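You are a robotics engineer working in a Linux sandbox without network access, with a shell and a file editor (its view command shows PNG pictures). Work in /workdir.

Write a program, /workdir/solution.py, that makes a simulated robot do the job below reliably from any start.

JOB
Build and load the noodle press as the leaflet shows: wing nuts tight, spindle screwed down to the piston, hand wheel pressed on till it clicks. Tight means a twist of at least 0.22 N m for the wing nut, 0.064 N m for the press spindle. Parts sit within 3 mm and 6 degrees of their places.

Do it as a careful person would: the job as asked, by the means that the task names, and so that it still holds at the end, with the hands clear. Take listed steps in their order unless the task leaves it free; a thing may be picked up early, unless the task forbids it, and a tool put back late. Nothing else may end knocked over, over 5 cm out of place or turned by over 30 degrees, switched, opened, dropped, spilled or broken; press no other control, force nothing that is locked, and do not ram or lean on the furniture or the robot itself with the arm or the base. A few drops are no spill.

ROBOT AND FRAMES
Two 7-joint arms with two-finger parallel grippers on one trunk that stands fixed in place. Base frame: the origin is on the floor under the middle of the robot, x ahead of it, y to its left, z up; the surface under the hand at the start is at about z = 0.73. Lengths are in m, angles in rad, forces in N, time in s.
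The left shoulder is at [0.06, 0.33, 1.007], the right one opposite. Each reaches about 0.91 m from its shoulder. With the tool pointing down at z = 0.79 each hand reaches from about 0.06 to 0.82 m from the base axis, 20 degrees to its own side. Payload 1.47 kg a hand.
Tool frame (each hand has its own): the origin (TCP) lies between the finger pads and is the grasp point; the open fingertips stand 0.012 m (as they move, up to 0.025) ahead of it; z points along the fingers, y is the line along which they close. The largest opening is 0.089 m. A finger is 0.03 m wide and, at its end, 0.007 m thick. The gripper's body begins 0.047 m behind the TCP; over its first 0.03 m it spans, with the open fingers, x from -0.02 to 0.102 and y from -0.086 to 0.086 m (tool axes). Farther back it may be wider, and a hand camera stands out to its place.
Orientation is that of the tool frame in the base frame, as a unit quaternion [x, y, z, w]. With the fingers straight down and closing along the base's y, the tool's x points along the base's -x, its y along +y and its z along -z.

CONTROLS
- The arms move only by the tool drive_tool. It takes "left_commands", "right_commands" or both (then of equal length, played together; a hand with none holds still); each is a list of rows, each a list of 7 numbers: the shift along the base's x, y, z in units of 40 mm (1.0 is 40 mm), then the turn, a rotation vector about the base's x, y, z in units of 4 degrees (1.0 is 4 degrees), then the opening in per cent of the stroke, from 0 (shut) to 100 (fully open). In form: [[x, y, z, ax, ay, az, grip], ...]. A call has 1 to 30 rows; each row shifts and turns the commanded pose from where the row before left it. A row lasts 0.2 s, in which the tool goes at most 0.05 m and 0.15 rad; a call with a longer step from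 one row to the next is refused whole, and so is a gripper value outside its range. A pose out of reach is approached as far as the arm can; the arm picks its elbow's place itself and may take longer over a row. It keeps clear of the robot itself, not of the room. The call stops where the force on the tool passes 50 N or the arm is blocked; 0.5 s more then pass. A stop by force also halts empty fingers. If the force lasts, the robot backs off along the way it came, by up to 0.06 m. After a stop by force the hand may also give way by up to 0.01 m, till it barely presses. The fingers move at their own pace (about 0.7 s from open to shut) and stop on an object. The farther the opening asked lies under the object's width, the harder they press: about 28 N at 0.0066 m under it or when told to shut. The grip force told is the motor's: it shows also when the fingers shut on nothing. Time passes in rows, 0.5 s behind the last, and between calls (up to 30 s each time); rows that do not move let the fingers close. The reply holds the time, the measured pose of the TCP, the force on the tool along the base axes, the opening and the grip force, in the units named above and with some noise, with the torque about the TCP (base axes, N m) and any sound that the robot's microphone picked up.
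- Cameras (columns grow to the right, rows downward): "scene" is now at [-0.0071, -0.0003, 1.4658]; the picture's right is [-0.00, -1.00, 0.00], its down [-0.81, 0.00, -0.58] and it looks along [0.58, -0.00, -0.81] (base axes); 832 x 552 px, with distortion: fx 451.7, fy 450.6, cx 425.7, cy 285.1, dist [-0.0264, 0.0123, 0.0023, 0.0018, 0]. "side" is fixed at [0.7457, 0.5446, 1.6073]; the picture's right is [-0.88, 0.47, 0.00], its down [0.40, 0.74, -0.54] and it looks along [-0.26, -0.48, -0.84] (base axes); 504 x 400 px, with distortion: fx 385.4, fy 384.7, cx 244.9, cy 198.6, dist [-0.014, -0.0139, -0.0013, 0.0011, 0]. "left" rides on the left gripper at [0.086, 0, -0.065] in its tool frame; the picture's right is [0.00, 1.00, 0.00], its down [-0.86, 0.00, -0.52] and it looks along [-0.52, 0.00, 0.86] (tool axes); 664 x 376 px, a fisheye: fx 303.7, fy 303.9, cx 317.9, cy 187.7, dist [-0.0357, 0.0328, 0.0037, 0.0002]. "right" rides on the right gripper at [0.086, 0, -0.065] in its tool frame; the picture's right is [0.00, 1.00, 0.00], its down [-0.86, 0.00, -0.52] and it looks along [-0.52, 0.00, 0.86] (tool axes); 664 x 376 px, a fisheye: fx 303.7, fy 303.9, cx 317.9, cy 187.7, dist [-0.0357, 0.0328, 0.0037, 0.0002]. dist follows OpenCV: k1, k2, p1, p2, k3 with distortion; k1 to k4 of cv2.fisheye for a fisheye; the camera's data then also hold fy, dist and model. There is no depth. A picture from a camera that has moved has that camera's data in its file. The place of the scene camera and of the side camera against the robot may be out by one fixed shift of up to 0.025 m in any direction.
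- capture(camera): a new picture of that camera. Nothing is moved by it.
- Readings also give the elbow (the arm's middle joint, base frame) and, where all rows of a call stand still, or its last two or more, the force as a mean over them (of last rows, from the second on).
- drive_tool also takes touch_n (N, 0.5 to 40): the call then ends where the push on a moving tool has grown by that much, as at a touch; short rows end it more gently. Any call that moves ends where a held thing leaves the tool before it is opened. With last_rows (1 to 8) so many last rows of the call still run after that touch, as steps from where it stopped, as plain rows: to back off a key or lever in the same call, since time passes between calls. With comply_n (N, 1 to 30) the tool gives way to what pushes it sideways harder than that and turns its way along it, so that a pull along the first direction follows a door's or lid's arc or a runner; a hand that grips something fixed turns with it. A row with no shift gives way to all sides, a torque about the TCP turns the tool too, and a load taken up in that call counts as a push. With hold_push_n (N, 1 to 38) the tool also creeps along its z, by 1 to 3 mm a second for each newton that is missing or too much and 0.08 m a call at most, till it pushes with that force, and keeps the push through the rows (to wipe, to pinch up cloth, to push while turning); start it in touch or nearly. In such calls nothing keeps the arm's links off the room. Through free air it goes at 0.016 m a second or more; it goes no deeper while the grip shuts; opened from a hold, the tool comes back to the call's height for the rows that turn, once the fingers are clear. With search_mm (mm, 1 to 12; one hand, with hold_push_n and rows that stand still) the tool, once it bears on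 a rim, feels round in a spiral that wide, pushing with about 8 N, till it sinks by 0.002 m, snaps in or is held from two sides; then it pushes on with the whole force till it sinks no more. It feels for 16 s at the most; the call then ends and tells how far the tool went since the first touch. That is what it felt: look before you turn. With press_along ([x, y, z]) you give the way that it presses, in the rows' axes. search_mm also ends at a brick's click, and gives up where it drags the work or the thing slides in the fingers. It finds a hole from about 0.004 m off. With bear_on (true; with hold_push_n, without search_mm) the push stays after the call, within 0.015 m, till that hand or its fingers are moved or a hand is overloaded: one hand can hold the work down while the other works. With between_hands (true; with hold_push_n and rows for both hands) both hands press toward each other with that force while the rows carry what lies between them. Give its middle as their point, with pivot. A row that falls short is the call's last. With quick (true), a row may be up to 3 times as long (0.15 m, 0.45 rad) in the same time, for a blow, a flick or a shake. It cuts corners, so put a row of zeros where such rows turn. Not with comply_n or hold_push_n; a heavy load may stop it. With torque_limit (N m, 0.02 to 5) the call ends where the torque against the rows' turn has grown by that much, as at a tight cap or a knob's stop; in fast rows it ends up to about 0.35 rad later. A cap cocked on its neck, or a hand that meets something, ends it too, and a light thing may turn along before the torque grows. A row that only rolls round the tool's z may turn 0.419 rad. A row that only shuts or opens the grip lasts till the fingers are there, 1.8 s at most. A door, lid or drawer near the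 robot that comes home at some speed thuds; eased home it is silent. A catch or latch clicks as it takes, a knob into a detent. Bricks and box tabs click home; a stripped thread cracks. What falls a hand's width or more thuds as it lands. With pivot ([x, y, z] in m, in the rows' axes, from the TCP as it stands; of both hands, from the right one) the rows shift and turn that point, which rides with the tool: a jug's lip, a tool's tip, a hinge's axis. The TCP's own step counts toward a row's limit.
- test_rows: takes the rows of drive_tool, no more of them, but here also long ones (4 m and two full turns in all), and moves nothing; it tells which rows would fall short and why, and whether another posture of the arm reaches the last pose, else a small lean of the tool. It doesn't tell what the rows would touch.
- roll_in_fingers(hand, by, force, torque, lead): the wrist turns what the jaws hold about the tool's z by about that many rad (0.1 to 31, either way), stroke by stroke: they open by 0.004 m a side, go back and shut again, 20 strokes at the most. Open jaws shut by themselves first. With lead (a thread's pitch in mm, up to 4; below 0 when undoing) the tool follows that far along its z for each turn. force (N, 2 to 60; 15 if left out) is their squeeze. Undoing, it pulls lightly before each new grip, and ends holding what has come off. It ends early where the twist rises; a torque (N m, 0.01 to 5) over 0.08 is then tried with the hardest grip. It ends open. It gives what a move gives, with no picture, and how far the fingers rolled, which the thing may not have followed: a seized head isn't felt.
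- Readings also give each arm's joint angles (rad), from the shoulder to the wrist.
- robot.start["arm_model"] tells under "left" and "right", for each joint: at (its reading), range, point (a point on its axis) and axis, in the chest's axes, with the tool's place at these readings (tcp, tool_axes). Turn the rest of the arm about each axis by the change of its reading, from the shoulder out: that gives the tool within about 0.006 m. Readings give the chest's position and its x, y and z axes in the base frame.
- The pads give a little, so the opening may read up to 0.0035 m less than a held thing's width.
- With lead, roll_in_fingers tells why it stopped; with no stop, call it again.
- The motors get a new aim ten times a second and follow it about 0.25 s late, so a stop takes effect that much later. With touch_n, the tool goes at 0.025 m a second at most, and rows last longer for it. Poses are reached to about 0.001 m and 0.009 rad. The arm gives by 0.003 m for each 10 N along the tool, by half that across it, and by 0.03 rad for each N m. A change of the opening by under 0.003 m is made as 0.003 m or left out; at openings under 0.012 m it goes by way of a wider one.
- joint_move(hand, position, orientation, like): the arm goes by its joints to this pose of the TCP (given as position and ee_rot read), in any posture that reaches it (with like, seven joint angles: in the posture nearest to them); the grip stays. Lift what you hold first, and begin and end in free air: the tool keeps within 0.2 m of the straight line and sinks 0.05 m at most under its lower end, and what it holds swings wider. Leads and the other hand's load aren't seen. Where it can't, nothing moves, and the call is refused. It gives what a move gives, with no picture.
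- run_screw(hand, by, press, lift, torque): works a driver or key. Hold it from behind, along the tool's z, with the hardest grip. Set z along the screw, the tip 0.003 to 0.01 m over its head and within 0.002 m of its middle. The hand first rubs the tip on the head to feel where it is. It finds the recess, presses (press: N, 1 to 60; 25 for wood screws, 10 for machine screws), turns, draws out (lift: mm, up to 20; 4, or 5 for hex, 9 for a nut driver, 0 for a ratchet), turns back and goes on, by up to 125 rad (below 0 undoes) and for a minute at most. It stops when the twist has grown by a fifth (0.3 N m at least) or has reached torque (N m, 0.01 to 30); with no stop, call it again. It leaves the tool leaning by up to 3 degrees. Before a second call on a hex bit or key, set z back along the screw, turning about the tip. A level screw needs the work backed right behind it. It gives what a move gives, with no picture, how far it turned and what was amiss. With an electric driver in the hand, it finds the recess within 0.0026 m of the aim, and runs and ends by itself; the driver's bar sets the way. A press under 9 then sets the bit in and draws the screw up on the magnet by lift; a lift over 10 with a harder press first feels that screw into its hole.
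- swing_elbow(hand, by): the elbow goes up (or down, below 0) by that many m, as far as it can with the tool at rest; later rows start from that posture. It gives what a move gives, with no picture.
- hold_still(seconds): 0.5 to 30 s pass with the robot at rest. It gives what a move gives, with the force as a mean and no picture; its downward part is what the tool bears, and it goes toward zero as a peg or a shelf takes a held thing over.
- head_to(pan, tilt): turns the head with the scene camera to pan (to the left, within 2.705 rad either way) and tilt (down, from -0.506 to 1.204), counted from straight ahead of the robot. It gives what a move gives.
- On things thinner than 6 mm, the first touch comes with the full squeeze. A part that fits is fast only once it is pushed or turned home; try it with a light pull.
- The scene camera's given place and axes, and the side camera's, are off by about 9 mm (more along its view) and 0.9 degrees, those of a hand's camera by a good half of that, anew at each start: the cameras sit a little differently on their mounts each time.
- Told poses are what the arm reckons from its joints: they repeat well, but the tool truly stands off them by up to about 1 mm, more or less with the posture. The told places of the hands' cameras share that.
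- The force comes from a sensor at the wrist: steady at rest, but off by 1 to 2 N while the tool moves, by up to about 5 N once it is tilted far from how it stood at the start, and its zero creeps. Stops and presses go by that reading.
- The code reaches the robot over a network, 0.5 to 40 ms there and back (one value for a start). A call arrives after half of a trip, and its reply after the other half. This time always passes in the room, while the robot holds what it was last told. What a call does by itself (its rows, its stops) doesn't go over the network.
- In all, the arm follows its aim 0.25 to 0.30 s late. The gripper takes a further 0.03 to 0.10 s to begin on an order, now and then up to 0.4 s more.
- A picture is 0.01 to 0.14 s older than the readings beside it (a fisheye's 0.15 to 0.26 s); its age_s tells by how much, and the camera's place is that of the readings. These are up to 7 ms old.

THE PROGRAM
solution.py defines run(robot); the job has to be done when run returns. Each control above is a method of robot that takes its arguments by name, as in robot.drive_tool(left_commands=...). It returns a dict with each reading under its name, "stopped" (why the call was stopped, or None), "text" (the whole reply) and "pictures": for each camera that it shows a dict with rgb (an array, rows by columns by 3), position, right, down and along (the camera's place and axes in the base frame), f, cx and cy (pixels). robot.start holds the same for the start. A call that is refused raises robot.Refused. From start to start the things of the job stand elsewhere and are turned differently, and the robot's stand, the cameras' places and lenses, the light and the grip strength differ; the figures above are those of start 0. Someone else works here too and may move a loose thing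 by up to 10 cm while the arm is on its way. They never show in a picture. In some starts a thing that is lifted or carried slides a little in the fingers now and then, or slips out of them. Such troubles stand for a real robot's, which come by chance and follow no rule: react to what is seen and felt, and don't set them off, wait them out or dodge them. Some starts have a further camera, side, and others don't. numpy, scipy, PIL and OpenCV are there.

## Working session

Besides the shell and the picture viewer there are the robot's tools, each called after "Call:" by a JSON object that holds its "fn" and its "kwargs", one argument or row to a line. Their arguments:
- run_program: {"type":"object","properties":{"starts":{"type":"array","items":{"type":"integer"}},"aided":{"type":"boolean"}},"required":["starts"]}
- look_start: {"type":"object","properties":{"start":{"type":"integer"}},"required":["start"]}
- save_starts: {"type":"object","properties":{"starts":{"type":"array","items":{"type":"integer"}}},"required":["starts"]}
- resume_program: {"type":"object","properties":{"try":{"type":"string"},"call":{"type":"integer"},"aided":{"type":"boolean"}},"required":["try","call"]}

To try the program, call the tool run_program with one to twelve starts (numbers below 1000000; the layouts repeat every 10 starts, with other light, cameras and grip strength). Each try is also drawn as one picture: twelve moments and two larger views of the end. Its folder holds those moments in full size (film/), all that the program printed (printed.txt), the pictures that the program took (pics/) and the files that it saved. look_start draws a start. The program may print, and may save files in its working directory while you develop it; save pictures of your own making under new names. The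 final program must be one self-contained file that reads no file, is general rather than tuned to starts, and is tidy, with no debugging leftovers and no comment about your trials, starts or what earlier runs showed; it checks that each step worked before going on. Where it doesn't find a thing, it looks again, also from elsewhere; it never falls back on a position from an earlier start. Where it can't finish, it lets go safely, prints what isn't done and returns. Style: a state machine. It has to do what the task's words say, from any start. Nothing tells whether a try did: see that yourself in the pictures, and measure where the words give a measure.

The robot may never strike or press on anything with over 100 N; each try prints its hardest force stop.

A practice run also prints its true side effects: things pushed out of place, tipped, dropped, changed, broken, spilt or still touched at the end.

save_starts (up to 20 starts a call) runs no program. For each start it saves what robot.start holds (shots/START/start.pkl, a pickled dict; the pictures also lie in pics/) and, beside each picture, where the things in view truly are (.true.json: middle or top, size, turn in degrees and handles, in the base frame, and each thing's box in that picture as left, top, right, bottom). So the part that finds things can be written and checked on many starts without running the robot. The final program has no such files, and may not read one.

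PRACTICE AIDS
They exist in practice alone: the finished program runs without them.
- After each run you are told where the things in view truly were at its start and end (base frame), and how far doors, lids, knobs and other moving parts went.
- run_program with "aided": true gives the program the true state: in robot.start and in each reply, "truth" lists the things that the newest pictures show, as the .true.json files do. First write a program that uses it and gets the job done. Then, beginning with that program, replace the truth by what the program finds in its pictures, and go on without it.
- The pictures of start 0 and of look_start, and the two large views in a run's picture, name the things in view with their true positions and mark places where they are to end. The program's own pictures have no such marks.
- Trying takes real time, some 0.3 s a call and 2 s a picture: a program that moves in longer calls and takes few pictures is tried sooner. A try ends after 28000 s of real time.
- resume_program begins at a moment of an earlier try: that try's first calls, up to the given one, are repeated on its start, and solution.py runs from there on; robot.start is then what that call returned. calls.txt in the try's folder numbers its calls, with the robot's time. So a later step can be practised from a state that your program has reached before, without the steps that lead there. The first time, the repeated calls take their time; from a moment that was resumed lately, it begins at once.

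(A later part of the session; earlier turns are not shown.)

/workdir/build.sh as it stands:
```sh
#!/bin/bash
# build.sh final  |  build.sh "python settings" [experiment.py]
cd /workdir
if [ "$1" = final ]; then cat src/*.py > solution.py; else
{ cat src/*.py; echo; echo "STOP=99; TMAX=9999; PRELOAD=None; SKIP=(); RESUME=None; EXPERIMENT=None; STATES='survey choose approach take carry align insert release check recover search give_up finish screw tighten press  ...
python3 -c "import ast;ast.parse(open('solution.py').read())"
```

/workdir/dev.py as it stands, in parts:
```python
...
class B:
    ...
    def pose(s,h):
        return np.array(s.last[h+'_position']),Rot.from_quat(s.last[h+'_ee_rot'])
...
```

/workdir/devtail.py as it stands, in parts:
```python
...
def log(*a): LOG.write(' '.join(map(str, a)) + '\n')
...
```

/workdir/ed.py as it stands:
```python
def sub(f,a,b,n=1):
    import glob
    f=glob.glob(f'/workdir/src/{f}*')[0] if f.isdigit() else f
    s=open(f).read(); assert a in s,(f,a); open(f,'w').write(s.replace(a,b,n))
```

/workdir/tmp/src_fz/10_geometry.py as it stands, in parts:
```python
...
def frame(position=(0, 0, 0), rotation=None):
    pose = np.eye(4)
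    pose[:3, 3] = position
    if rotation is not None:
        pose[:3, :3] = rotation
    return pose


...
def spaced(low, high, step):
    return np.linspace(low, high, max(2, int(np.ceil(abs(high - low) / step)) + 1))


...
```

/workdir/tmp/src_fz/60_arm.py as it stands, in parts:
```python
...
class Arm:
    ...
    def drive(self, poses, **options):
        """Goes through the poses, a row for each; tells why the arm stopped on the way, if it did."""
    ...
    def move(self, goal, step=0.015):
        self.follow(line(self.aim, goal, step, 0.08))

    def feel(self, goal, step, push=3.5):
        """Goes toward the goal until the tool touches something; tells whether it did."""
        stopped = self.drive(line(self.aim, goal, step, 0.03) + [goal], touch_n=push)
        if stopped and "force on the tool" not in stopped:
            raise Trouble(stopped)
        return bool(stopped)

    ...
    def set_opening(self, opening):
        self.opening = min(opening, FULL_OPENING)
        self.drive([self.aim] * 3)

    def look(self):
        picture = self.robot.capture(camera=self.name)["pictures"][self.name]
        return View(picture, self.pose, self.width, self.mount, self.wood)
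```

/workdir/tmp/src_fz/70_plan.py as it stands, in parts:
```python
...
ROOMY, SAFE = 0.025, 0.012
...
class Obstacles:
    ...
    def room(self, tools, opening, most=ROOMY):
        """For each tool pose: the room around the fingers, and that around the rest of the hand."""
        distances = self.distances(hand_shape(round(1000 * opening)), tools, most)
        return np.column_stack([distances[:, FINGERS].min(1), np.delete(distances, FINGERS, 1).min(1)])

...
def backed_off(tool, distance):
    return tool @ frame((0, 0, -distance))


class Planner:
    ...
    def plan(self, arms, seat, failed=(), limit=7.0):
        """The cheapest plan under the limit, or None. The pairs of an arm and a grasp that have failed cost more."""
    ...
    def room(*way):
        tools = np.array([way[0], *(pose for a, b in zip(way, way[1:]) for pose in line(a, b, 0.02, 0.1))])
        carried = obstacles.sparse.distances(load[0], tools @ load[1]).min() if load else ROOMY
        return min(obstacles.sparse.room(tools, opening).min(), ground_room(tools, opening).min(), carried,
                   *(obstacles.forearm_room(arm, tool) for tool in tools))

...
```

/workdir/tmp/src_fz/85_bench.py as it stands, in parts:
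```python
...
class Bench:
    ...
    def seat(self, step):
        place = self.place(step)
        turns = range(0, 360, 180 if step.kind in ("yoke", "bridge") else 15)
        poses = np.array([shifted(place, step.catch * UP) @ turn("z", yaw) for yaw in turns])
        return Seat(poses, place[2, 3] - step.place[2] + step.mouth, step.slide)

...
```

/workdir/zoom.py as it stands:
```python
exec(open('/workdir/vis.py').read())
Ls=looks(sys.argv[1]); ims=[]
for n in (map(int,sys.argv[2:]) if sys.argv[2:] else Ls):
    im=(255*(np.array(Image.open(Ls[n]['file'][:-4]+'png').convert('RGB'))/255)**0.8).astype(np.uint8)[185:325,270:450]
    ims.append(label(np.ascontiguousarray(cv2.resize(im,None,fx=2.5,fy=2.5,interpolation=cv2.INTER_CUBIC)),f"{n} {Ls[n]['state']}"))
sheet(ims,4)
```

View /workdir/tmp/a.png

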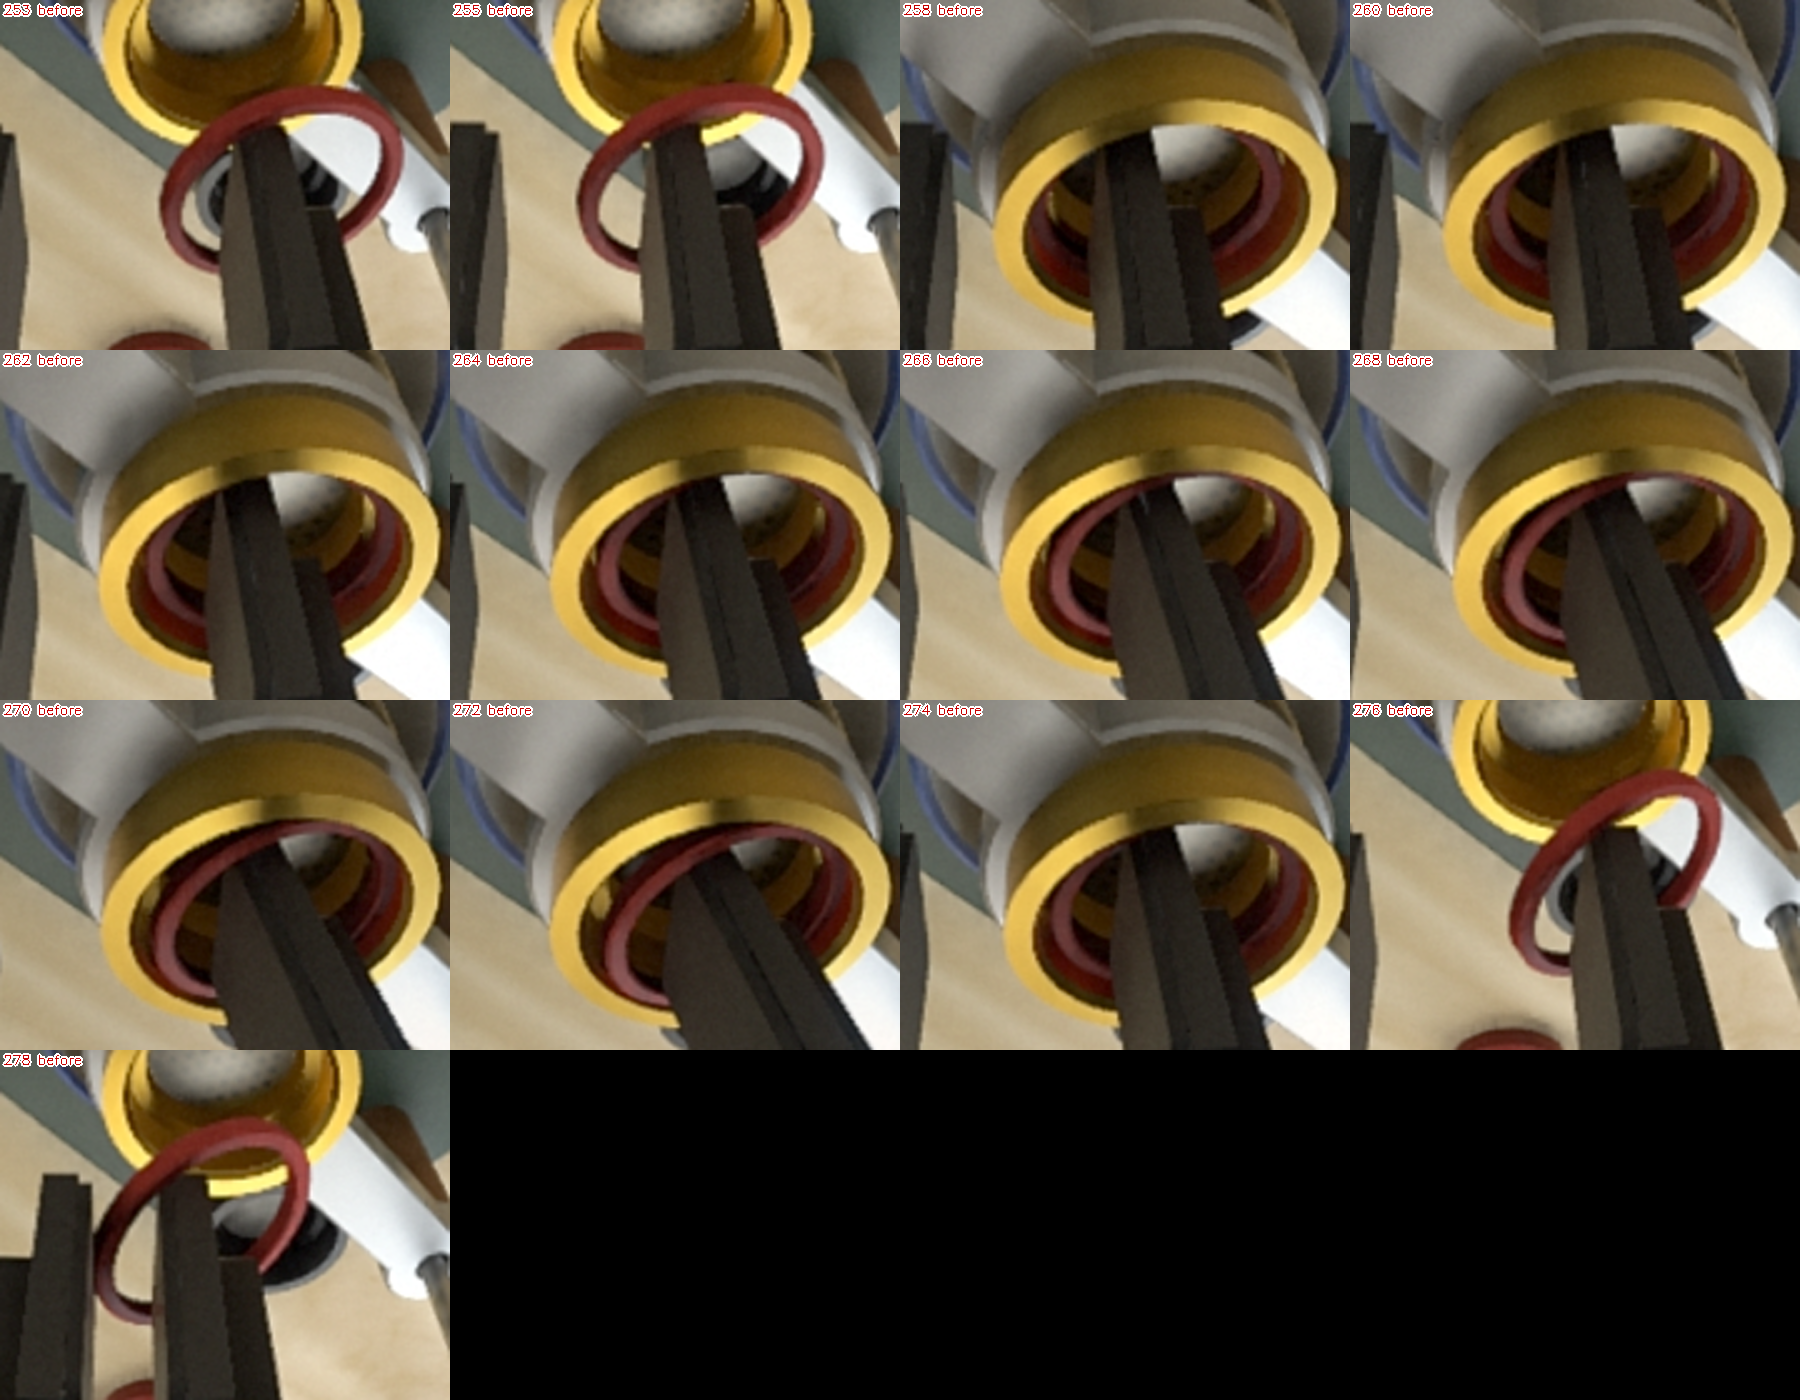

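```bash
cd /workdir && cat > x_seal2.py <<'EOF'
def EXPERIMENT(job, state):
    arm = job.arms[1]; arm.aim = arm.pose; job.arms[0].aim = job.arms[0].pose
    seated = backed_off(arm.aim, -0.05)
    arm.opening = 0.032
    arm.set_opening(0.0215)
    arm.move(backed_off(seated, 0.02))
    F0 = arm.force
    arm.feel(seated, 0.001)
    S = arm.aim
    def tell(name):
        log(name, 'F tool', ((arm.force - F0) @ arm.pose[:3, :3]).round(2), 'at', (np.linalg.inv(S) @ arm.pose)[:3, 3] * 1e3)
    arm.set_opening(0.0305); tell('preload')
    job.now = 'pre'; arm.look()
    for amp in (0.001, 0.0015, 0.002, 0.0025):
        for s in (1, -1):
            arm.drive([S @ frame((s * amp, 0, 0))] * 3); tell(f'x {s * amp}')
        job.now = f'x{amp}'; arm.look()
    arm.drive([S] * 3); tell('mid')
    arm.move(backed_off(seated, 0.05), 0.008)
    job.now = 'up'; arm.look()
EOF
./build.sh "RESUME=['032_start72']" x_seal2.py
```

```text
(no output)
```

Call:
{"fn": "resume_program", "kwargs": {
  "try": "031_start72",
  "call": 269
}}

```text
start 72: the program ran to its end; ended at 545 s after 20 calls; force stops 0; side effects: none; picture: runs/039_start72/film.png
truly, at the start (base frame, m): noodle press base middle [0.56, -0.063, 0.818], turned -88.0 degrees; noodle bowl middle [0.33, 0.102, 0.744], turned -74.0 degrees; bamboo sieve middle [0.44, 0.366, 0.749], turned -87.0 degrees; short pillar middle [0.584, 0.129, 0.755], turned -59.0 degrees; long pillar middle [0.578, 0.208, 0.765], turned -27.0 degrees; short pillar middle [0.866, 0.302, 0.755], turned 169.0 degrees; long pillar middle [0.489, 0.255, 0.765], turned -165.0 degrees; ring yoke middle [0.689, -0.014, 0.736], turned -88.0 degrees; press bridge middle [0.761, 0.036, 0.74], turned -93.0 degrees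; brass die middle [0.413, -0.098, 0.742], turned -148.0 degrees; copper die middle [0.485, -0.362, 0.742], turned -24.0 degrees; black die middle [0.564, -0.278, 0.742], turned 16.0 degrees; red seal middle [0.721, -0.245, 0.756], turned -90.0 degrees; brass barrel middle [0.585, 0.325, 0.755], turned -7.0 degrees; rice dough middle [0.627, 0.385, 0.754], turned 40.0 degrees; wooden piston middle [0.737, 0.341, 0.742], turned -125.0 degrees
truly, at the end (base frame, m): noodle press base middle [0.56, -0.063, 0.818], turned -88.0 degrees; noodle bowl middle [0.574, -0.064, 0.758], turned -177.0 degrees; bamboo sieve middle [0.574, -0.063, 0.767], turned -130.0 degrees; short pillar middle [0.57, 0.033, 0.769], turned 54.0 degrees; long pillar middle [0.578, 0.208, 0.765], turned -27.0 degrees; short pillar middle [0.576, -0.157, 0.769], turned 162.0 degrees; long pillar middle [0.489, 0.255, 0.765], turned -165.0 degrees; ring yoke middle [0.573, -0.063, 0.8], turned -88.0 degrees; press bridge middle [0.761, 0.036, 0.74], turned -93.0 degrees; brass die middle [0.573, -0.064, 0.806], turned -144.0 degrees; copper die middle [0.525, 0.024, 0.756], turned 38.0 degrees; black die middle [0.531, -0.152, 0.756], turned 48.0 degrees; red seal middle [0.573, -0.064, 0.808], turned -138.0 degrees; brass barrel middle [0.585, 0.325, 0.755], turned -7.0 degrees; rice dough middle [0.627, 0.385, 0.754], turned 40.0 degrees; wooden piston middle [0.737, 0.341, 0.742], turned -125.0 degrees
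done 8 t 544.8 cpu 1 MB 131
```

```bash
cd /workdir && R=$(ls runs | tail -1); grep -a "F tool" runs/$R/log.txt | cut -c1-150; python3 zoom.py $R
```

```text
preload F tool [-0.14 -1.57 -0.5 ] at [ 0.3  -0.55 -0.6 ]
x 0.001 F tool [-1.55 -1.98 -0.86] at [ 0.57 -0.12 -0.5 ]
x -0.001 F tool [ 1.18 -1.54  0.06] at [-0.4  -0.58 -0.7 ]
x 0.0015 F tool [-1.78 -1.89 -0.49] at [ 1.05  0.25 -0.2 ]
x -0.0015 F tool [ 1.25 -1.51  0.06] at [-0.48 -0.37 -0.4 ]
x 0.002 F tool [-2.   -1.94 -0.49] at [1.11 0.61 0.  ]
x -0.002 F tool [ 1.64 -1.62  0.09] at [-0.75 -0.66 -0.9 ]
x 0.0025 F tool [-2.15 -1.92 -0.41] at [1.84 0.07 0.5 ]
x -0.0025 F tool [ 0.87 -0.75 -0.22] at [-2.58  0.75 -0.19]
mid F tool [-0.08  0.09 -0.16] at [ 0.56  0.16 -0.1 ]
```

View /workdir/tmp/a.png

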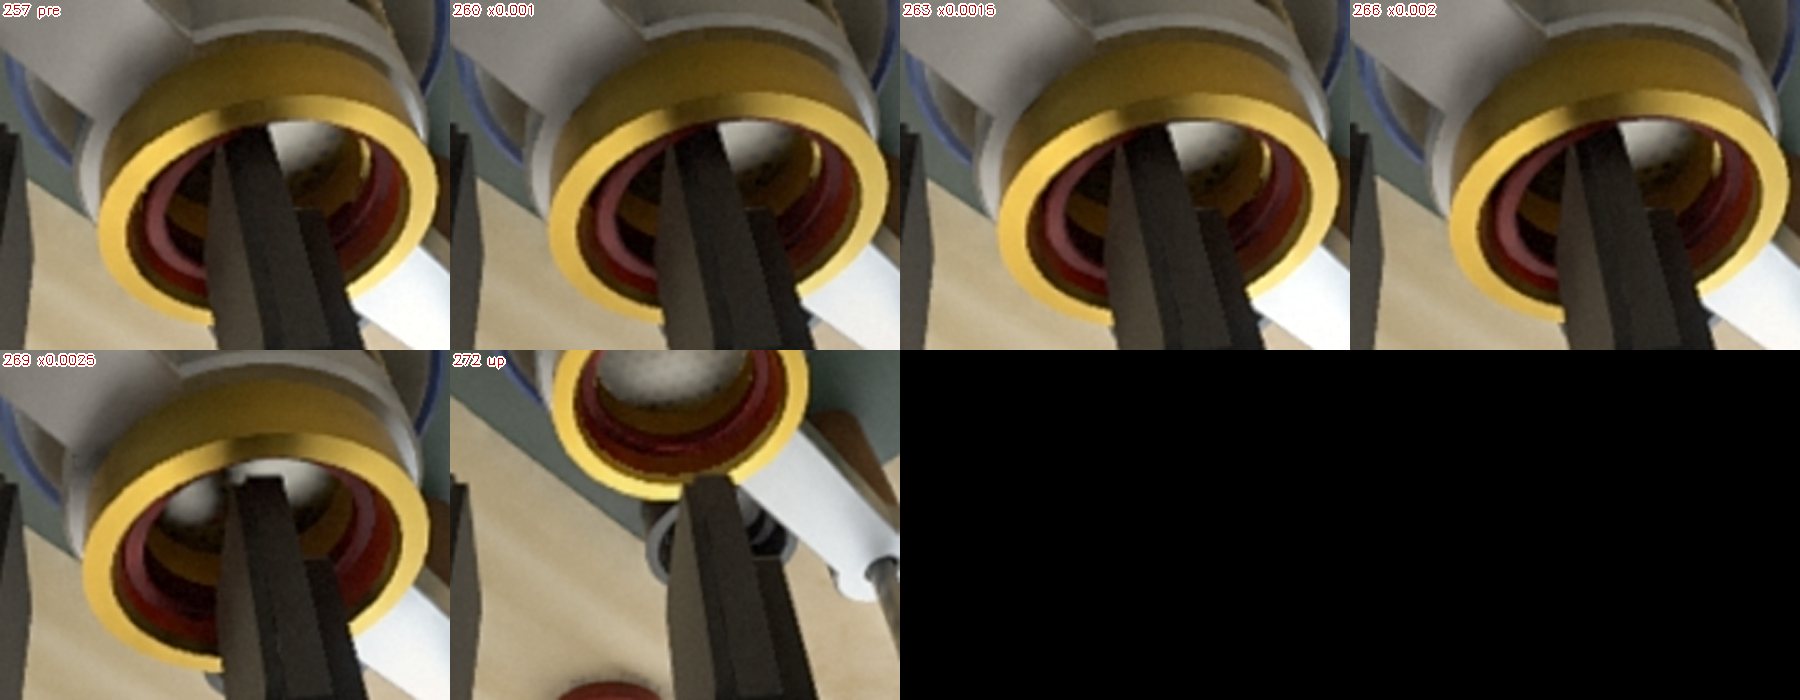

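```bash
cd /workdir && cat > /tmp/e1.py <<'EOF'
from ed import sub
sub('90', '''        The fingers open bit by bit, or the seal would tip up."""''', '''        The finger sways along its width meanwhile, which works its corners free."""''')
sub('90', '''        for spread in (0.022, 0.025, 0.028):''', '''        for sway in (0.003, 0.0035, 0.004):''')
sub('90', '''            for wider in (*spaced(0, spread, 0.004)[1:], 0.011):
                arm.set_opening(opening + wider)
''', '''            for wider in (0.009, 0.015):
                arm.set_opening(opening + wider)
                arm.drive([arm.aim @ frame((side * sway, 0, 0)) for side in np.repeat((1, -1, 1, -1, 0), 3)])
            arm.set_opening(opening + 0.011)
''')
EOF
PYTHONPATH=$PYTHONPATH:/workdir python3 /tmp/e1.py
cat > x_seal2.py <<'EOF'
def EXPERIMENT(job, state):
    arm = job.arms[1]; arm.aim = arm.pose; job.arms[0].aim = job.arms[0].pose
    seated = backed_off(arm.aim, -0.05)
    arm.opening = 0.032; opening = 0.0215; sway = 0.003
    arm.set_opening(0.0215)
    arm.move(backed_off(seated, 0.02))
    F0 = arm.force
    arm.feel(seated, 0.001)
    S = arm.aim
    def tell(name):
        log(name, 'F tool', ((arm.force - F0) @ arm.pose[:3, :3]).round(2), 'at', (np.linalg.inv(S) @ arm.pose)[:3, 3] * 1e3)
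        job.now = name; arm.look()
    for wider in (0.009, 0.015):
        arm.set_opening(opening + wider); tell('open')
        arm.drive([arm.aim @ frame((side * sway, 0, 0)) for side in np.repeat((1, -1, 1, -1, 0), 3)]); tell('swayed')
    arm.set_opening(opening + 0.011); tell('back')
    arm.move(backed_off(seated, 0.05), 0.008); tell('up')
EOF
./build.sh "RESUME=['032_start72']" x_seal2.py
```

```text
(no output)
```

Call:
{"fn": "resume_program", "kwargs": {
  "try": "031_start72",
  "call": 269
}}

```text
start 72: the program ran to its end; ended at 544 s after 15 calls; force stops 0; side effects: none; picture: runs/040_start72/film.png
truly, at the start (base frame, m): noodle press base middle [0.56, -0.063, 0.818], turned -88.0 degrees; noodle bowl middle [0.33, 0.102, 0.744], turned -74.0 degrees; bamboo sieve middle [0.44, 0.366, 0.749], turned -87.0 degrees; short pillar middle [0.584, 0.129, 0.755], turned -59.0 degrees; long pillar middle [0.578, 0.208, 0.765], turned -27.0 degrees; short pillar middle [0.866, 0.302, 0.755], turned 169.0 degrees; long pillar middle [0.489, 0.255, 0.765], turned -165.0 degrees; ring yoke middle [0.689, -0.014, 0.736], turned -88.0 degrees; press bridge middle [0.761, 0.036, 0.74], turned -93.0 degrees; brass die middle [0.413, -0.098, 0.742], turned -148.0 degrees; copper die middle [0.485, -0.362, 0.742], turned -24.0 degrees; black die middle [0.564, -0.278, 0.742], turned 16.0 degrees; red seal middle [0.721, -0.245, 0.756], turned -90.0 degrees; brass barrel middle [0.585, 0.325, 0.755], turned -7.0 degrees; rice dough middle [0.627, 0.385, 0.754], turned 40.0 degrees; wooden piston middle [0.737, 0.341, 0.742], turned -125.0 degrees
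truly, at the end (base frame, m): noodle press base middle [0.56, -0.063, 0.818], turned -88.0 degrees; noodle bowl middle [0.574, -0.064, 0.758], turned -177.0 degrees; bamboo sieve middle [0.574, -0.063, 0.767], turned -130.0 degrees; short pillar middle [0.569, 0.033, 0.769], turned 59.0 degrees; long pillar middle [0.578, 0.208, 0.765], turned -27.0 degrees; short pillar middle [0.575, -0.157, 0.769], turned 162.0 degrees; long pillar middle [0.489, 0.255, 0.765], turned -165.0 degrees; ring yoke middle [0.573, -0.063, 0.8], turned -88.0 degrees; press bridge middle [0.761, 0.036, 0.74], turned -93.0 degrees; brass die middle [0.572, -0.063, 0.806], turned -155.0 degrees; copper die middle [0.525, 0.024, 0.756], turned 38.0 degrees; black die middle [0.531, -0.152, 0.756], turned 48.0 degrees; red seal middle [0.572, -0.063, 0.808], turned -150.0 degrees; brass barrel middle [0.585, 0.325, 0.755], turned -7.0 degrees; rice dough middle [0.627, 0.385, 0.754], turned 40.0 degrees; wooden piston middle [0.737, 0.341, 0.742], turned -125.0 degrees
done 8 t 543.6 cpu 1 MB 133
```

```bash
cd /workdir && R=$(ls runs | tail -1); grep -a "F tool" runs/$R/log.txt | cut -c1-150; python3 zoom.py $R
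```

```text
open F tool [ 0.15 -1.57 -0.46] at [ 0.25 -0.91 -0.41]
swayed F tool [-0.2  -1.8  -0.62] at [-0.04 -0.78 -0.5 ]
open F tool [-0.48 -2.1  -0.7 ] at [ 0.11 -0.91 -0.91]
swayed F tool [-0.05 -0.09 -0.14] at [-0.05 -0.49 -0.8 ]
back F tool [-0.1  -0.07 -0.13] at [-0.05 -0.49 -0.8 ]
up F tool [-0.13 -0.03 -0.14] at [  0.31  -1.1  -47.21]
```

```bash
cd /workdir && grep -a -n "^choose\|PLAN yoke\|fit base\|height yoke" runs/032_start70/log.txt | cut -c1-170 | tail -24
```

```text
88:choose [0] bowl #72
113:    fit base 0.62 d [-0.68 -0.5   0.  ] rot [ 0.    0.   -0.29] at [0.4566, 0.0306, 0.73]
124:choose [0] bowl #91
125:choose [1] copper die #91
151:    fit base 0.58 d [-0.3   0.67  0.  ] rot [0.   0.   0.56] at [0.4563, 0.0313, 0.73]
162:choose [1] copper die #111
163:choose [2] black die #111
189:    fit base 0.55 d [-0.16 -0.4   0.  ] rot [ 0.    0.   -0.43] at [0.4561, 0.0309, 0.73]
205:choose [2] black die #135
206:choose [3] sieve #135
233:    fit base 0.73 d [0.37 0.1  0.  ] rot [ 0.    0.   -0.04] at [0.4565, 0.031, 0.73]
245:choose [3] sieve #156
246:choose [4] short pillar #156
271:    fit base 0.74 d [0.81 0.14 0.  ] rot [0.   0.   0.22] at [0.4573, 0.0311, 0.73]
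288:choose [4] short pillar #181
289:choose [5] short pillar #181
316:    fit base 0.71 d [ 0.08 -0.21  0.  ] rot [ 0.    0.   -0.05] at [0.4574, 0.0309, 0.73]
378:choose [5] short pillar #238
406:    fit base 0.66 d [-0.68  0.3   0.  ] rot [ 0.    0.   -0.06] at [0.4567, 0.0312, 0.73]
423:choose [5] short pillar #265
424:choose [6] yoke #265
425:  PLAN yoke F right cost 1.5 (1.3 0.1 0.2) w 0.021 lean -0/-0 tip [47.  0.  3.] drop 0.0 | sw0 r-111 s0.594 b0.93 | sw0 r-40 s0.508 b0.88 cpu 1.4
450:    fit base 0.66 d [3.26 0.26 0.  ] rot [ 0.    0.   -0.07] at [0.4599, 0.0314, 0.73]
468:    height yoke 1.2 drop 0.0 off [-3.07 -0.8 ] calls 14 offset [3.1  1.18 0.81]
```

```bash
cd /workdir && cat > /tmp/e1.py <<'EOF'
from ed import sub
sub('90', '''        """Lifts the part and brings it over its seat, looking first from the side and then from straight above."""''',
'''        """Lifts the part and brings it over its seat, looking first from the side and then from straight above.
        It looks from more sides where the part hides much of the press, or an earlier try has failed."""''')
sub('90', '''for yaw in (0, 40, -40, 80, -80) if plan.seat.on_press)
        self.views = []
        for tool in [*itertools.islice(filter(lambda tool: room(tool) > SAFE, asides), 1), over]:''',
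'''for yaw in (0, 80, -80, 40, -40) if plan.seat.on_press)
        self.views, count = [], 3 if self.failed or plan.thing.kind in ("yoke", "bridge") else 1
        for tool in [*itertools.islice(filter(lambda tool: room(tool) > SAFE, asides), count), over]:''')
EOF
PYTHONPATH=$PYTHONPATH:/workdir python3 /tmp/e1.py; ./build.sh "STOP=7; RESUME=['032_start70']"; cat bfit.py
```

```text
# bfit.py RUN:n ... : overlay of base fits for the align that ends at look n
exec(open('/workdir/vis.py').read())
def case(run,n,Ls=None):
    Ls=Ls or looks(run); ks=[k for k in Ls if k<=n][-2:]
    ks=[k for k in ks if Ls[k]['state']=='carry']
    L=Ls[n]; T=lthings(L); vs=[lview(Ls[k]) for k in ks]
    for v in vs: v.hide(Thing(L['kind'],v.tool@L['held']))
    mids=[np.linalg.norm(t.middle-carry(L['tool']@L['held'],t.shape.middle)) if t.kind==L['kind'] else 9 for t in T]
    return L,T,vs
def true_base(run):
    k=int(run.split('start')[1])%10
    return next(p for kind,p in truth(k) if kind=='base')
if __name__=='__main__':
    ims=[]
    for a in sys.argv[1:]:
        run,n=a.split(':'); L,T,vs=case(run,int(n)); base=next(t for t in T if t.kind=='base')
        tb=true_base(run); s=tracked(base,vs,T,0.002); s2=tracked(base,vs,T,0.0015); s3=tracked(replace(base,pose=tb),vs,T,0.0015)
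        for nm,x in (('prior',base),('fit',s),('local',s2),('fromtruth',s3)): print(a,nm,((x.pose-tb)[:2,3]*1e3).round(1),round(wrapped(yaw_of(x.pose)-yaw_of(tb)),2),round(x.score,3))
        for v in vs:
            oth=[(o.shape,o.pose) for o in T if o is not base and o.kind!='leaflet']
            ims.append(crop(v,base.shape,tb,900,oth,more=[(base.shape,s.pose,False)]))
    sheet(ims,2)
```

Call:
{"fn": "resume_program", "kwargs": {
  "try": "032_start70",
  "call": 265
}}

```text
start 70: the program ran to its end; ended at 582 s after 29 calls; force stops 0; side effects: none; picture: runs/041_start70/film.png
truly, at the start (base frame, m): noodle press base middle [0.456, 0.031, 0.818], turned 1.0 degrees; noodle bowl middle [0.58, 0.177, 0.744], turned -83.0 degrees; bamboo sieve middle [0.555, 0.314, 0.749], turned -61.0 degrees; short pillar middle [0.665, 0.088, 0.755], turned -99.0 degrees; long pillar middle [0.428, 0.248, 0.765], turned -55.0 degrees; short pillar middle [0.765, 0.251, 0.755], turned 142.0 degrees; long pillar middle [0.374, 0.172, 0.765], turned 70.0 degrees; ring yoke middle [0.69, -0.053, 0.736], turned -90.0 degrees; press bridge middle [0.768, -0.02, 0.74], turned -90.0 degrees; brass die middle [0.414, -0.338, 0.742], turned 101.0 degrees; copper die middle [0.55, -0.33, 0.742], turned 149.0 degrees; black die middle [0.597, -0.16, 0.742], turned 90.0 degrees; red seal middle [0.717, -0.232, 0.756], turned -87.0 degrees; brass barrel middle [0.637, 0.324, 0.755], turned 178.0 degrees; rice dough middle [0.904, 0.259, 0.754], turned -66.0 degrees; wooden piston middle [0.728, 0.381, 0.742], turned 96.0 degrees
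truly, at the end (base frame, m): noodle press base middle [0.456, 0.031, 0.818], turned 1.0 degrees; noodle bowl middle [0.456, 0.044, 0.758], turned -110.0 degrees; bamboo sieve middle [0.457, 0.045, 0.767], turned -91.0 degrees; short pillar middle [0.362, 0.043, 0.769], turned -170.0 degrees; long pillar middle [0.428, 0.248, 0.765], turned -55.0 degrees; short pillar middle [0.551, 0.045, 0.769], turned -29.0 degrees; long pillar middle [0.374, 0.172, 0.765], turned 70.0 degrees; ring yoke middle [0.456, 0.044, 0.8], turned 1.0 degrees; press bridge middle [0.768, -0.02, 0.74], turned -90.0 degrees; brass die middle [0.414, -0.338, 0.742], turned 101.0 degrees; copper die middle [0.369, -0.002, 0.756], turned -150.0 degrees; black die middle [0.544, 0.0, 0.756], turned 121.0 degrees; red seal middle [0.717, -0.232, 0.756], turned -87.0 degrees; brass barrel middle [0.637, 0.324, 0.755], turned 178.0 degrees; rice dough middle [0.904, 0.259, 0.754], turned -66.0 degrees; wooden piston middle [0.728, 0.381, 0.742], turned 96.0 degrees
done 7 t 582.3 cpu 3 MB 151
```

```bash
cd /workdir && R=$(ls runs | tail -1); sed -n '/^carry/,$p' runs/$R/log.txt | cut -c1-170 | head -50
```

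```text
carry [6] yoke #275
  #276 t546  r n8  [0.6886, -0.1003, 0.7936] F [0.32, 0.63, -1.17] T [-0.15, 0.08, 0.0] w 0.0209 27.2 q [ 35  53 -23  21 100] 
  #277 t551  r n22  [0.4728, 0.0456, 0.9821] F [0.16, 0.86, -1.38] T [-0.13, -0.03, 0.01] w 0.0209 27.3 q [ 51  17 -10   4  39] 
  #278 capture
  #279 t552  r n5  [0.498, 0.0167, 0.9823] F [0.28, 0.55, -1.22] T [-0.11, -0.03, 0.01] w 0.0209 27.9 q [ 48  17 -12   4  35] 
  #280 capture
  #281 t554  r n5  [0.497, 0.0751, 0.9824] F [0.39, 1.01, -1.11] T [-0.12, -0.02, 0.01] w 0.0209 28.8 q [ 50  25 -10   5  39] 
  #282 capture
  #283 t556  r n4  [0.5034, 0.0456, 0.9679] F [0.5, 0.4, -1.17] T [-0.07, -0.02, 0.0] w 0.0209 28.1 q [ 48  22 -10   4  37] 
  #284 capture
align [6] yoke #284
    inhand yoke 0.0015 0.47 d [-0.18  0.01 -1.26] rot [ 0.   -0.99 -0.  ]
    inhand yoke 0.008 0.47 d [-0.18  0.01 -1.26] rot [ 0.   -0.99 -0.  ]
    fit base 0.66 d [-0.39  0.29  0.  ] rot [ 0.    0.   -0.13] at [0.4563, 0.0315, 0.73]
insert [6] yoke #284
  #285 t557  r n5  [0.5025, 0.0452, 0.941] F [0.5, 0.7, -1.11] T [-0.09, -0.01, 0.01] w 0.0209 27.9 q [ 49  22 -10   4  37] 
  #286 t564  r n30 {'touch_n': 3.5} [0.5025, 0.0452, 0.9111] F [0.7, 0.8, -1.1] T [-0.14, 0.03, 0.03] w 0.0209 27.5 q [ 48  23 -10   4  37] 
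  #287 t564  r n1 {'touch_n': 3.5} [0.5026, 0.0452, 0.9112] F [0.63, 0.83, -1.2] T [-0.13, 0.02, 0.02] w 0.0209 27.9 q [ 48  23 -10   4  37] 
  #288 t570  r n23 {'touch_n': 6.0} [0.5029, 0.0451, 0.8249] F [0.4, 0.6, -1.2] T [-0.11, 0.0, 0.01] w 0.0209 27.8 q [ 50  30 -11   7  35] 
  #289 t572  r n9 {'touch_n': 5.0} [0.5026, 0.0448, 0.8225] F [0.5, 0.6, -1.1] T [-0.1, 0.0, 0.01] w 0.0209 27.9 q [ 49  31 -10   7  35] stopped in row 8 (right hand): th
    height yoke 0.9 drop 0.0 off [-0.12 -0.74] calls 5 offset [0.74 0.93 0.71]
release [6] yoke #289
  #290 t573  r n3  [0.502, 0.045, 0.8227] F [0.3, 0.46, 0.23] T [-0.07, 0.07, 0.01] w 0.0304 0.1 q [ 50  30 -11   7  35] 
  #291 t576  r n10  [0.5021, 0.045, 0.8723] F [0.47, 0.65, 0.5] T [-0.12, 0.06, 0.0] w 0.0304 0.1 q [ 50  26 -11   6  36] 
check [6] yoke #291
  #292 capture
    fit yoke 0.65 d [0.22 0.35 0.  ] rot [ 0.    0.   -0.14] at [0.4564, 0.0441, 0.794]
choose [6] yoke #292
finish [7] brass die #292
  #293 t581  r n21  [0.3006, -0.5003, 1.099] F [0.22, 0.24, 0.6] T [-0.11, 0.08, 0.0] w 0.0304 0.0 q [ 17 -46 -32 -23  21] 
  #294 t582 joint_move r n0 {'hand': 'right', 'position': [0.3, -0.5, 1.1], 'like': [-0.6162969373960713, -0.6, 0.0, 2.2, 0.0, 1.55, -0.09269816179777246], 'orientation':
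```

```bash
cd /workdir && cat > /tmp/e1.py <<'EOF'
from ed import sub
sub('90', '''        It looks from more sides where the part hides much of the press, or an earlier try has failed."""''',
'''        After a failed try it looks from more sides."""''')
sub('90', '''        self.views, count = [], 3 if self.failed or plan.thing.kind in ("yoke", "bridge") else 1
''', '''        self.views, count = [], 3 if self.failed else 1
''')
EOF
PYTHONPATH=$PYTHONPATH:/workdir python3 /tmp/e1.py; ./build.sh final; diff tmp/solution_v031.py solution.py; head -30 fuzz.py; export OMP_NUM_THREADS=1 OPENBLAS_NUM_THREADS=1; (time python3 fuzz.py 1 2 3) 2>&1 | tail -20 | cut -c1-200
```

```text
1959c1959,1960
<         """Lifts the part and brings it over its seat, looking first from the side and then from straight above."""
---
>         """Lifts the part and brings it over its seat, looking first from the side and then from straight above.
>         After a failed try it looks from more sides."""
1970,1972c1971,1973
<                   for height in (0.015, 0.06, 0.12) for yaw in (0, 40, -40, 80, -80) if plan.seat.on_press)
<         self.views = []
<         for tool in [*itertools.islice(filter(lambda tool: room(tool) > SAFE, asides), 1), over]:
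---
>                   for height in (0.015, 0.06, 0.12) for yaw in (0, 80, -80, 40, -40) if plan.seat.on_press)
>         self.views, count = [], 3 if self.failed else 1
>         for tool in [*itertools.islice(filter(lambda tool: room(tool) > SAFE, asides), count), over]:
2002c2003
<         rim = plan.seat.mouth - plan.leave.part[2, 3]
---
>         rim = mouth = plan.seat.mouth - plan.leave.part[2, 3]
2009c2010,2012
<             above, unloaded = arm.pose, (unloaded + arm.force) / 2
---
>             above = arm.pose
>             if level > mouth:
>                 unloaded = (unloaded + arm.force) / 2
2093c2096,2097
<         """Wipes the seal off the inner finger against the die's wall, till it is seen to lie in the die."""
---
>         """Wipes the seal off the inner finger against the die's wall, till it is seen to lie in the die.
>         The finger sways along its width meanwhile, which works its corners free."""
2095c2099
<         seated, opening = arm.aim, arm.opening
---
>         seated, opening, held = arm.aim, arm.opening, self.held
2097c2101
<         for spread in (0.022, 0.025, 0.028):
---
>         for sway in (0.003, 0.0035, 0.004):
2102c2106,2108
<             arm.set_opening(opening + spread)
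---
>             for wider in (0.009, 0.015):
>                 arm.set_opening(opening + wider)
>                 arm.drive([arm.aim @ frame((side * sway, 0, 0)) for side in np.repeat((1, -1, 1, -1, 0), 3)])
2106a2113,2114
>         arm.set_opening(0)
>         self.held = held if arm.grips(plan.grasp) else None
# fuzz.py seeds... : random layouts and troubles against the kinematic stand-in, with a collision monitor
src=open('/workdir/mock.py').read().split("for i in map(int")[0]
exec(src)
import collections,builtins
G=None; TRUE={}; P=float(__import__('os').environ.get('P',0.07))
def free_at(t,others,margin):
    s=t.skin[::5]
    if not(0.26<s[:,0].min() and s[:,0].max()<0.93 and -0.44<s[:,1].min() and s[:,1].max()<0.5): return False
    pts=np.vstack([o.skin[::3] for o in others]+[J.bench.clutter[::5]])
    return cKDTree(pts[:,:2]).query(s[:,:2])[0].min()>margin and not any(o.holds(s).any() for o in others)
def displace(t,margin,lying=False,centre=None,far=0.1):
    for _ in range(200):
        c=(t.middle if centre is None else centre)[:2]+far*np.sqrt(G.random())*np.array([np.cos(a:=G.uniform(0,7)),np.sin(a)])
        if t.kind=='spindle': r=resting(t.shape,SPINDLE_AT_REST,0)
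        elif lying and t.kind in('short pillar','long pillar','barrel','dough','piston','sieve'): r=resting(t.shape,90,0)
        elif lying and t.kind=='wing nut': r=resting(t.shape,G.choice([90,180]),0)
        elif lying and 'die' in t.kind: r=resting(t.shape,G.choice([0,77,180]),0)
        else: r=resting(t.shape,0,0)
        yaw=G.uniform(0,360) if t.shape.round or t.kind=='wing nut' or lying else yaw_of(t.pose)+G.uniform(-15,15)
        n=replace(t,pose=standing(*c,TABLE,yaw)@r)
        if free_at(n,J.bench.besides(t),margin): return n.pose
    return None
def take_stock(B,views,area):
    for t in B.things:
        if t in TRUE: t.pose=TRUE.pop(t)
        elif J.plan and t is J.plan.thing and t not in B.built and J.plan.seat and not J.plan.seat.on_press:
            tilt=tilt_of(t.pose); c=t.middle
            if t.kind!='spindle' and 1<tilt<40: t.pose=upright(t,TABLE)
            else: t.pose=shifted(t.pose,(TABLE-t.skin[:,2].min())*UP)
        t.missing=False
1 built 19 sim 1247 cpu 64 events 4  
2 built 19 sim 1276 cpu 35 events 5  
3 built 19 sim 1165 cpu 25 events 1  

real	2m4.608s
user	2m4.280s
sys	0m0.244s
```

```bash
cd /workdir && ./build.sh final && cp solution.py tmp/solution_v042.py && grep -c "" solution.py
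```

```text
2196
```

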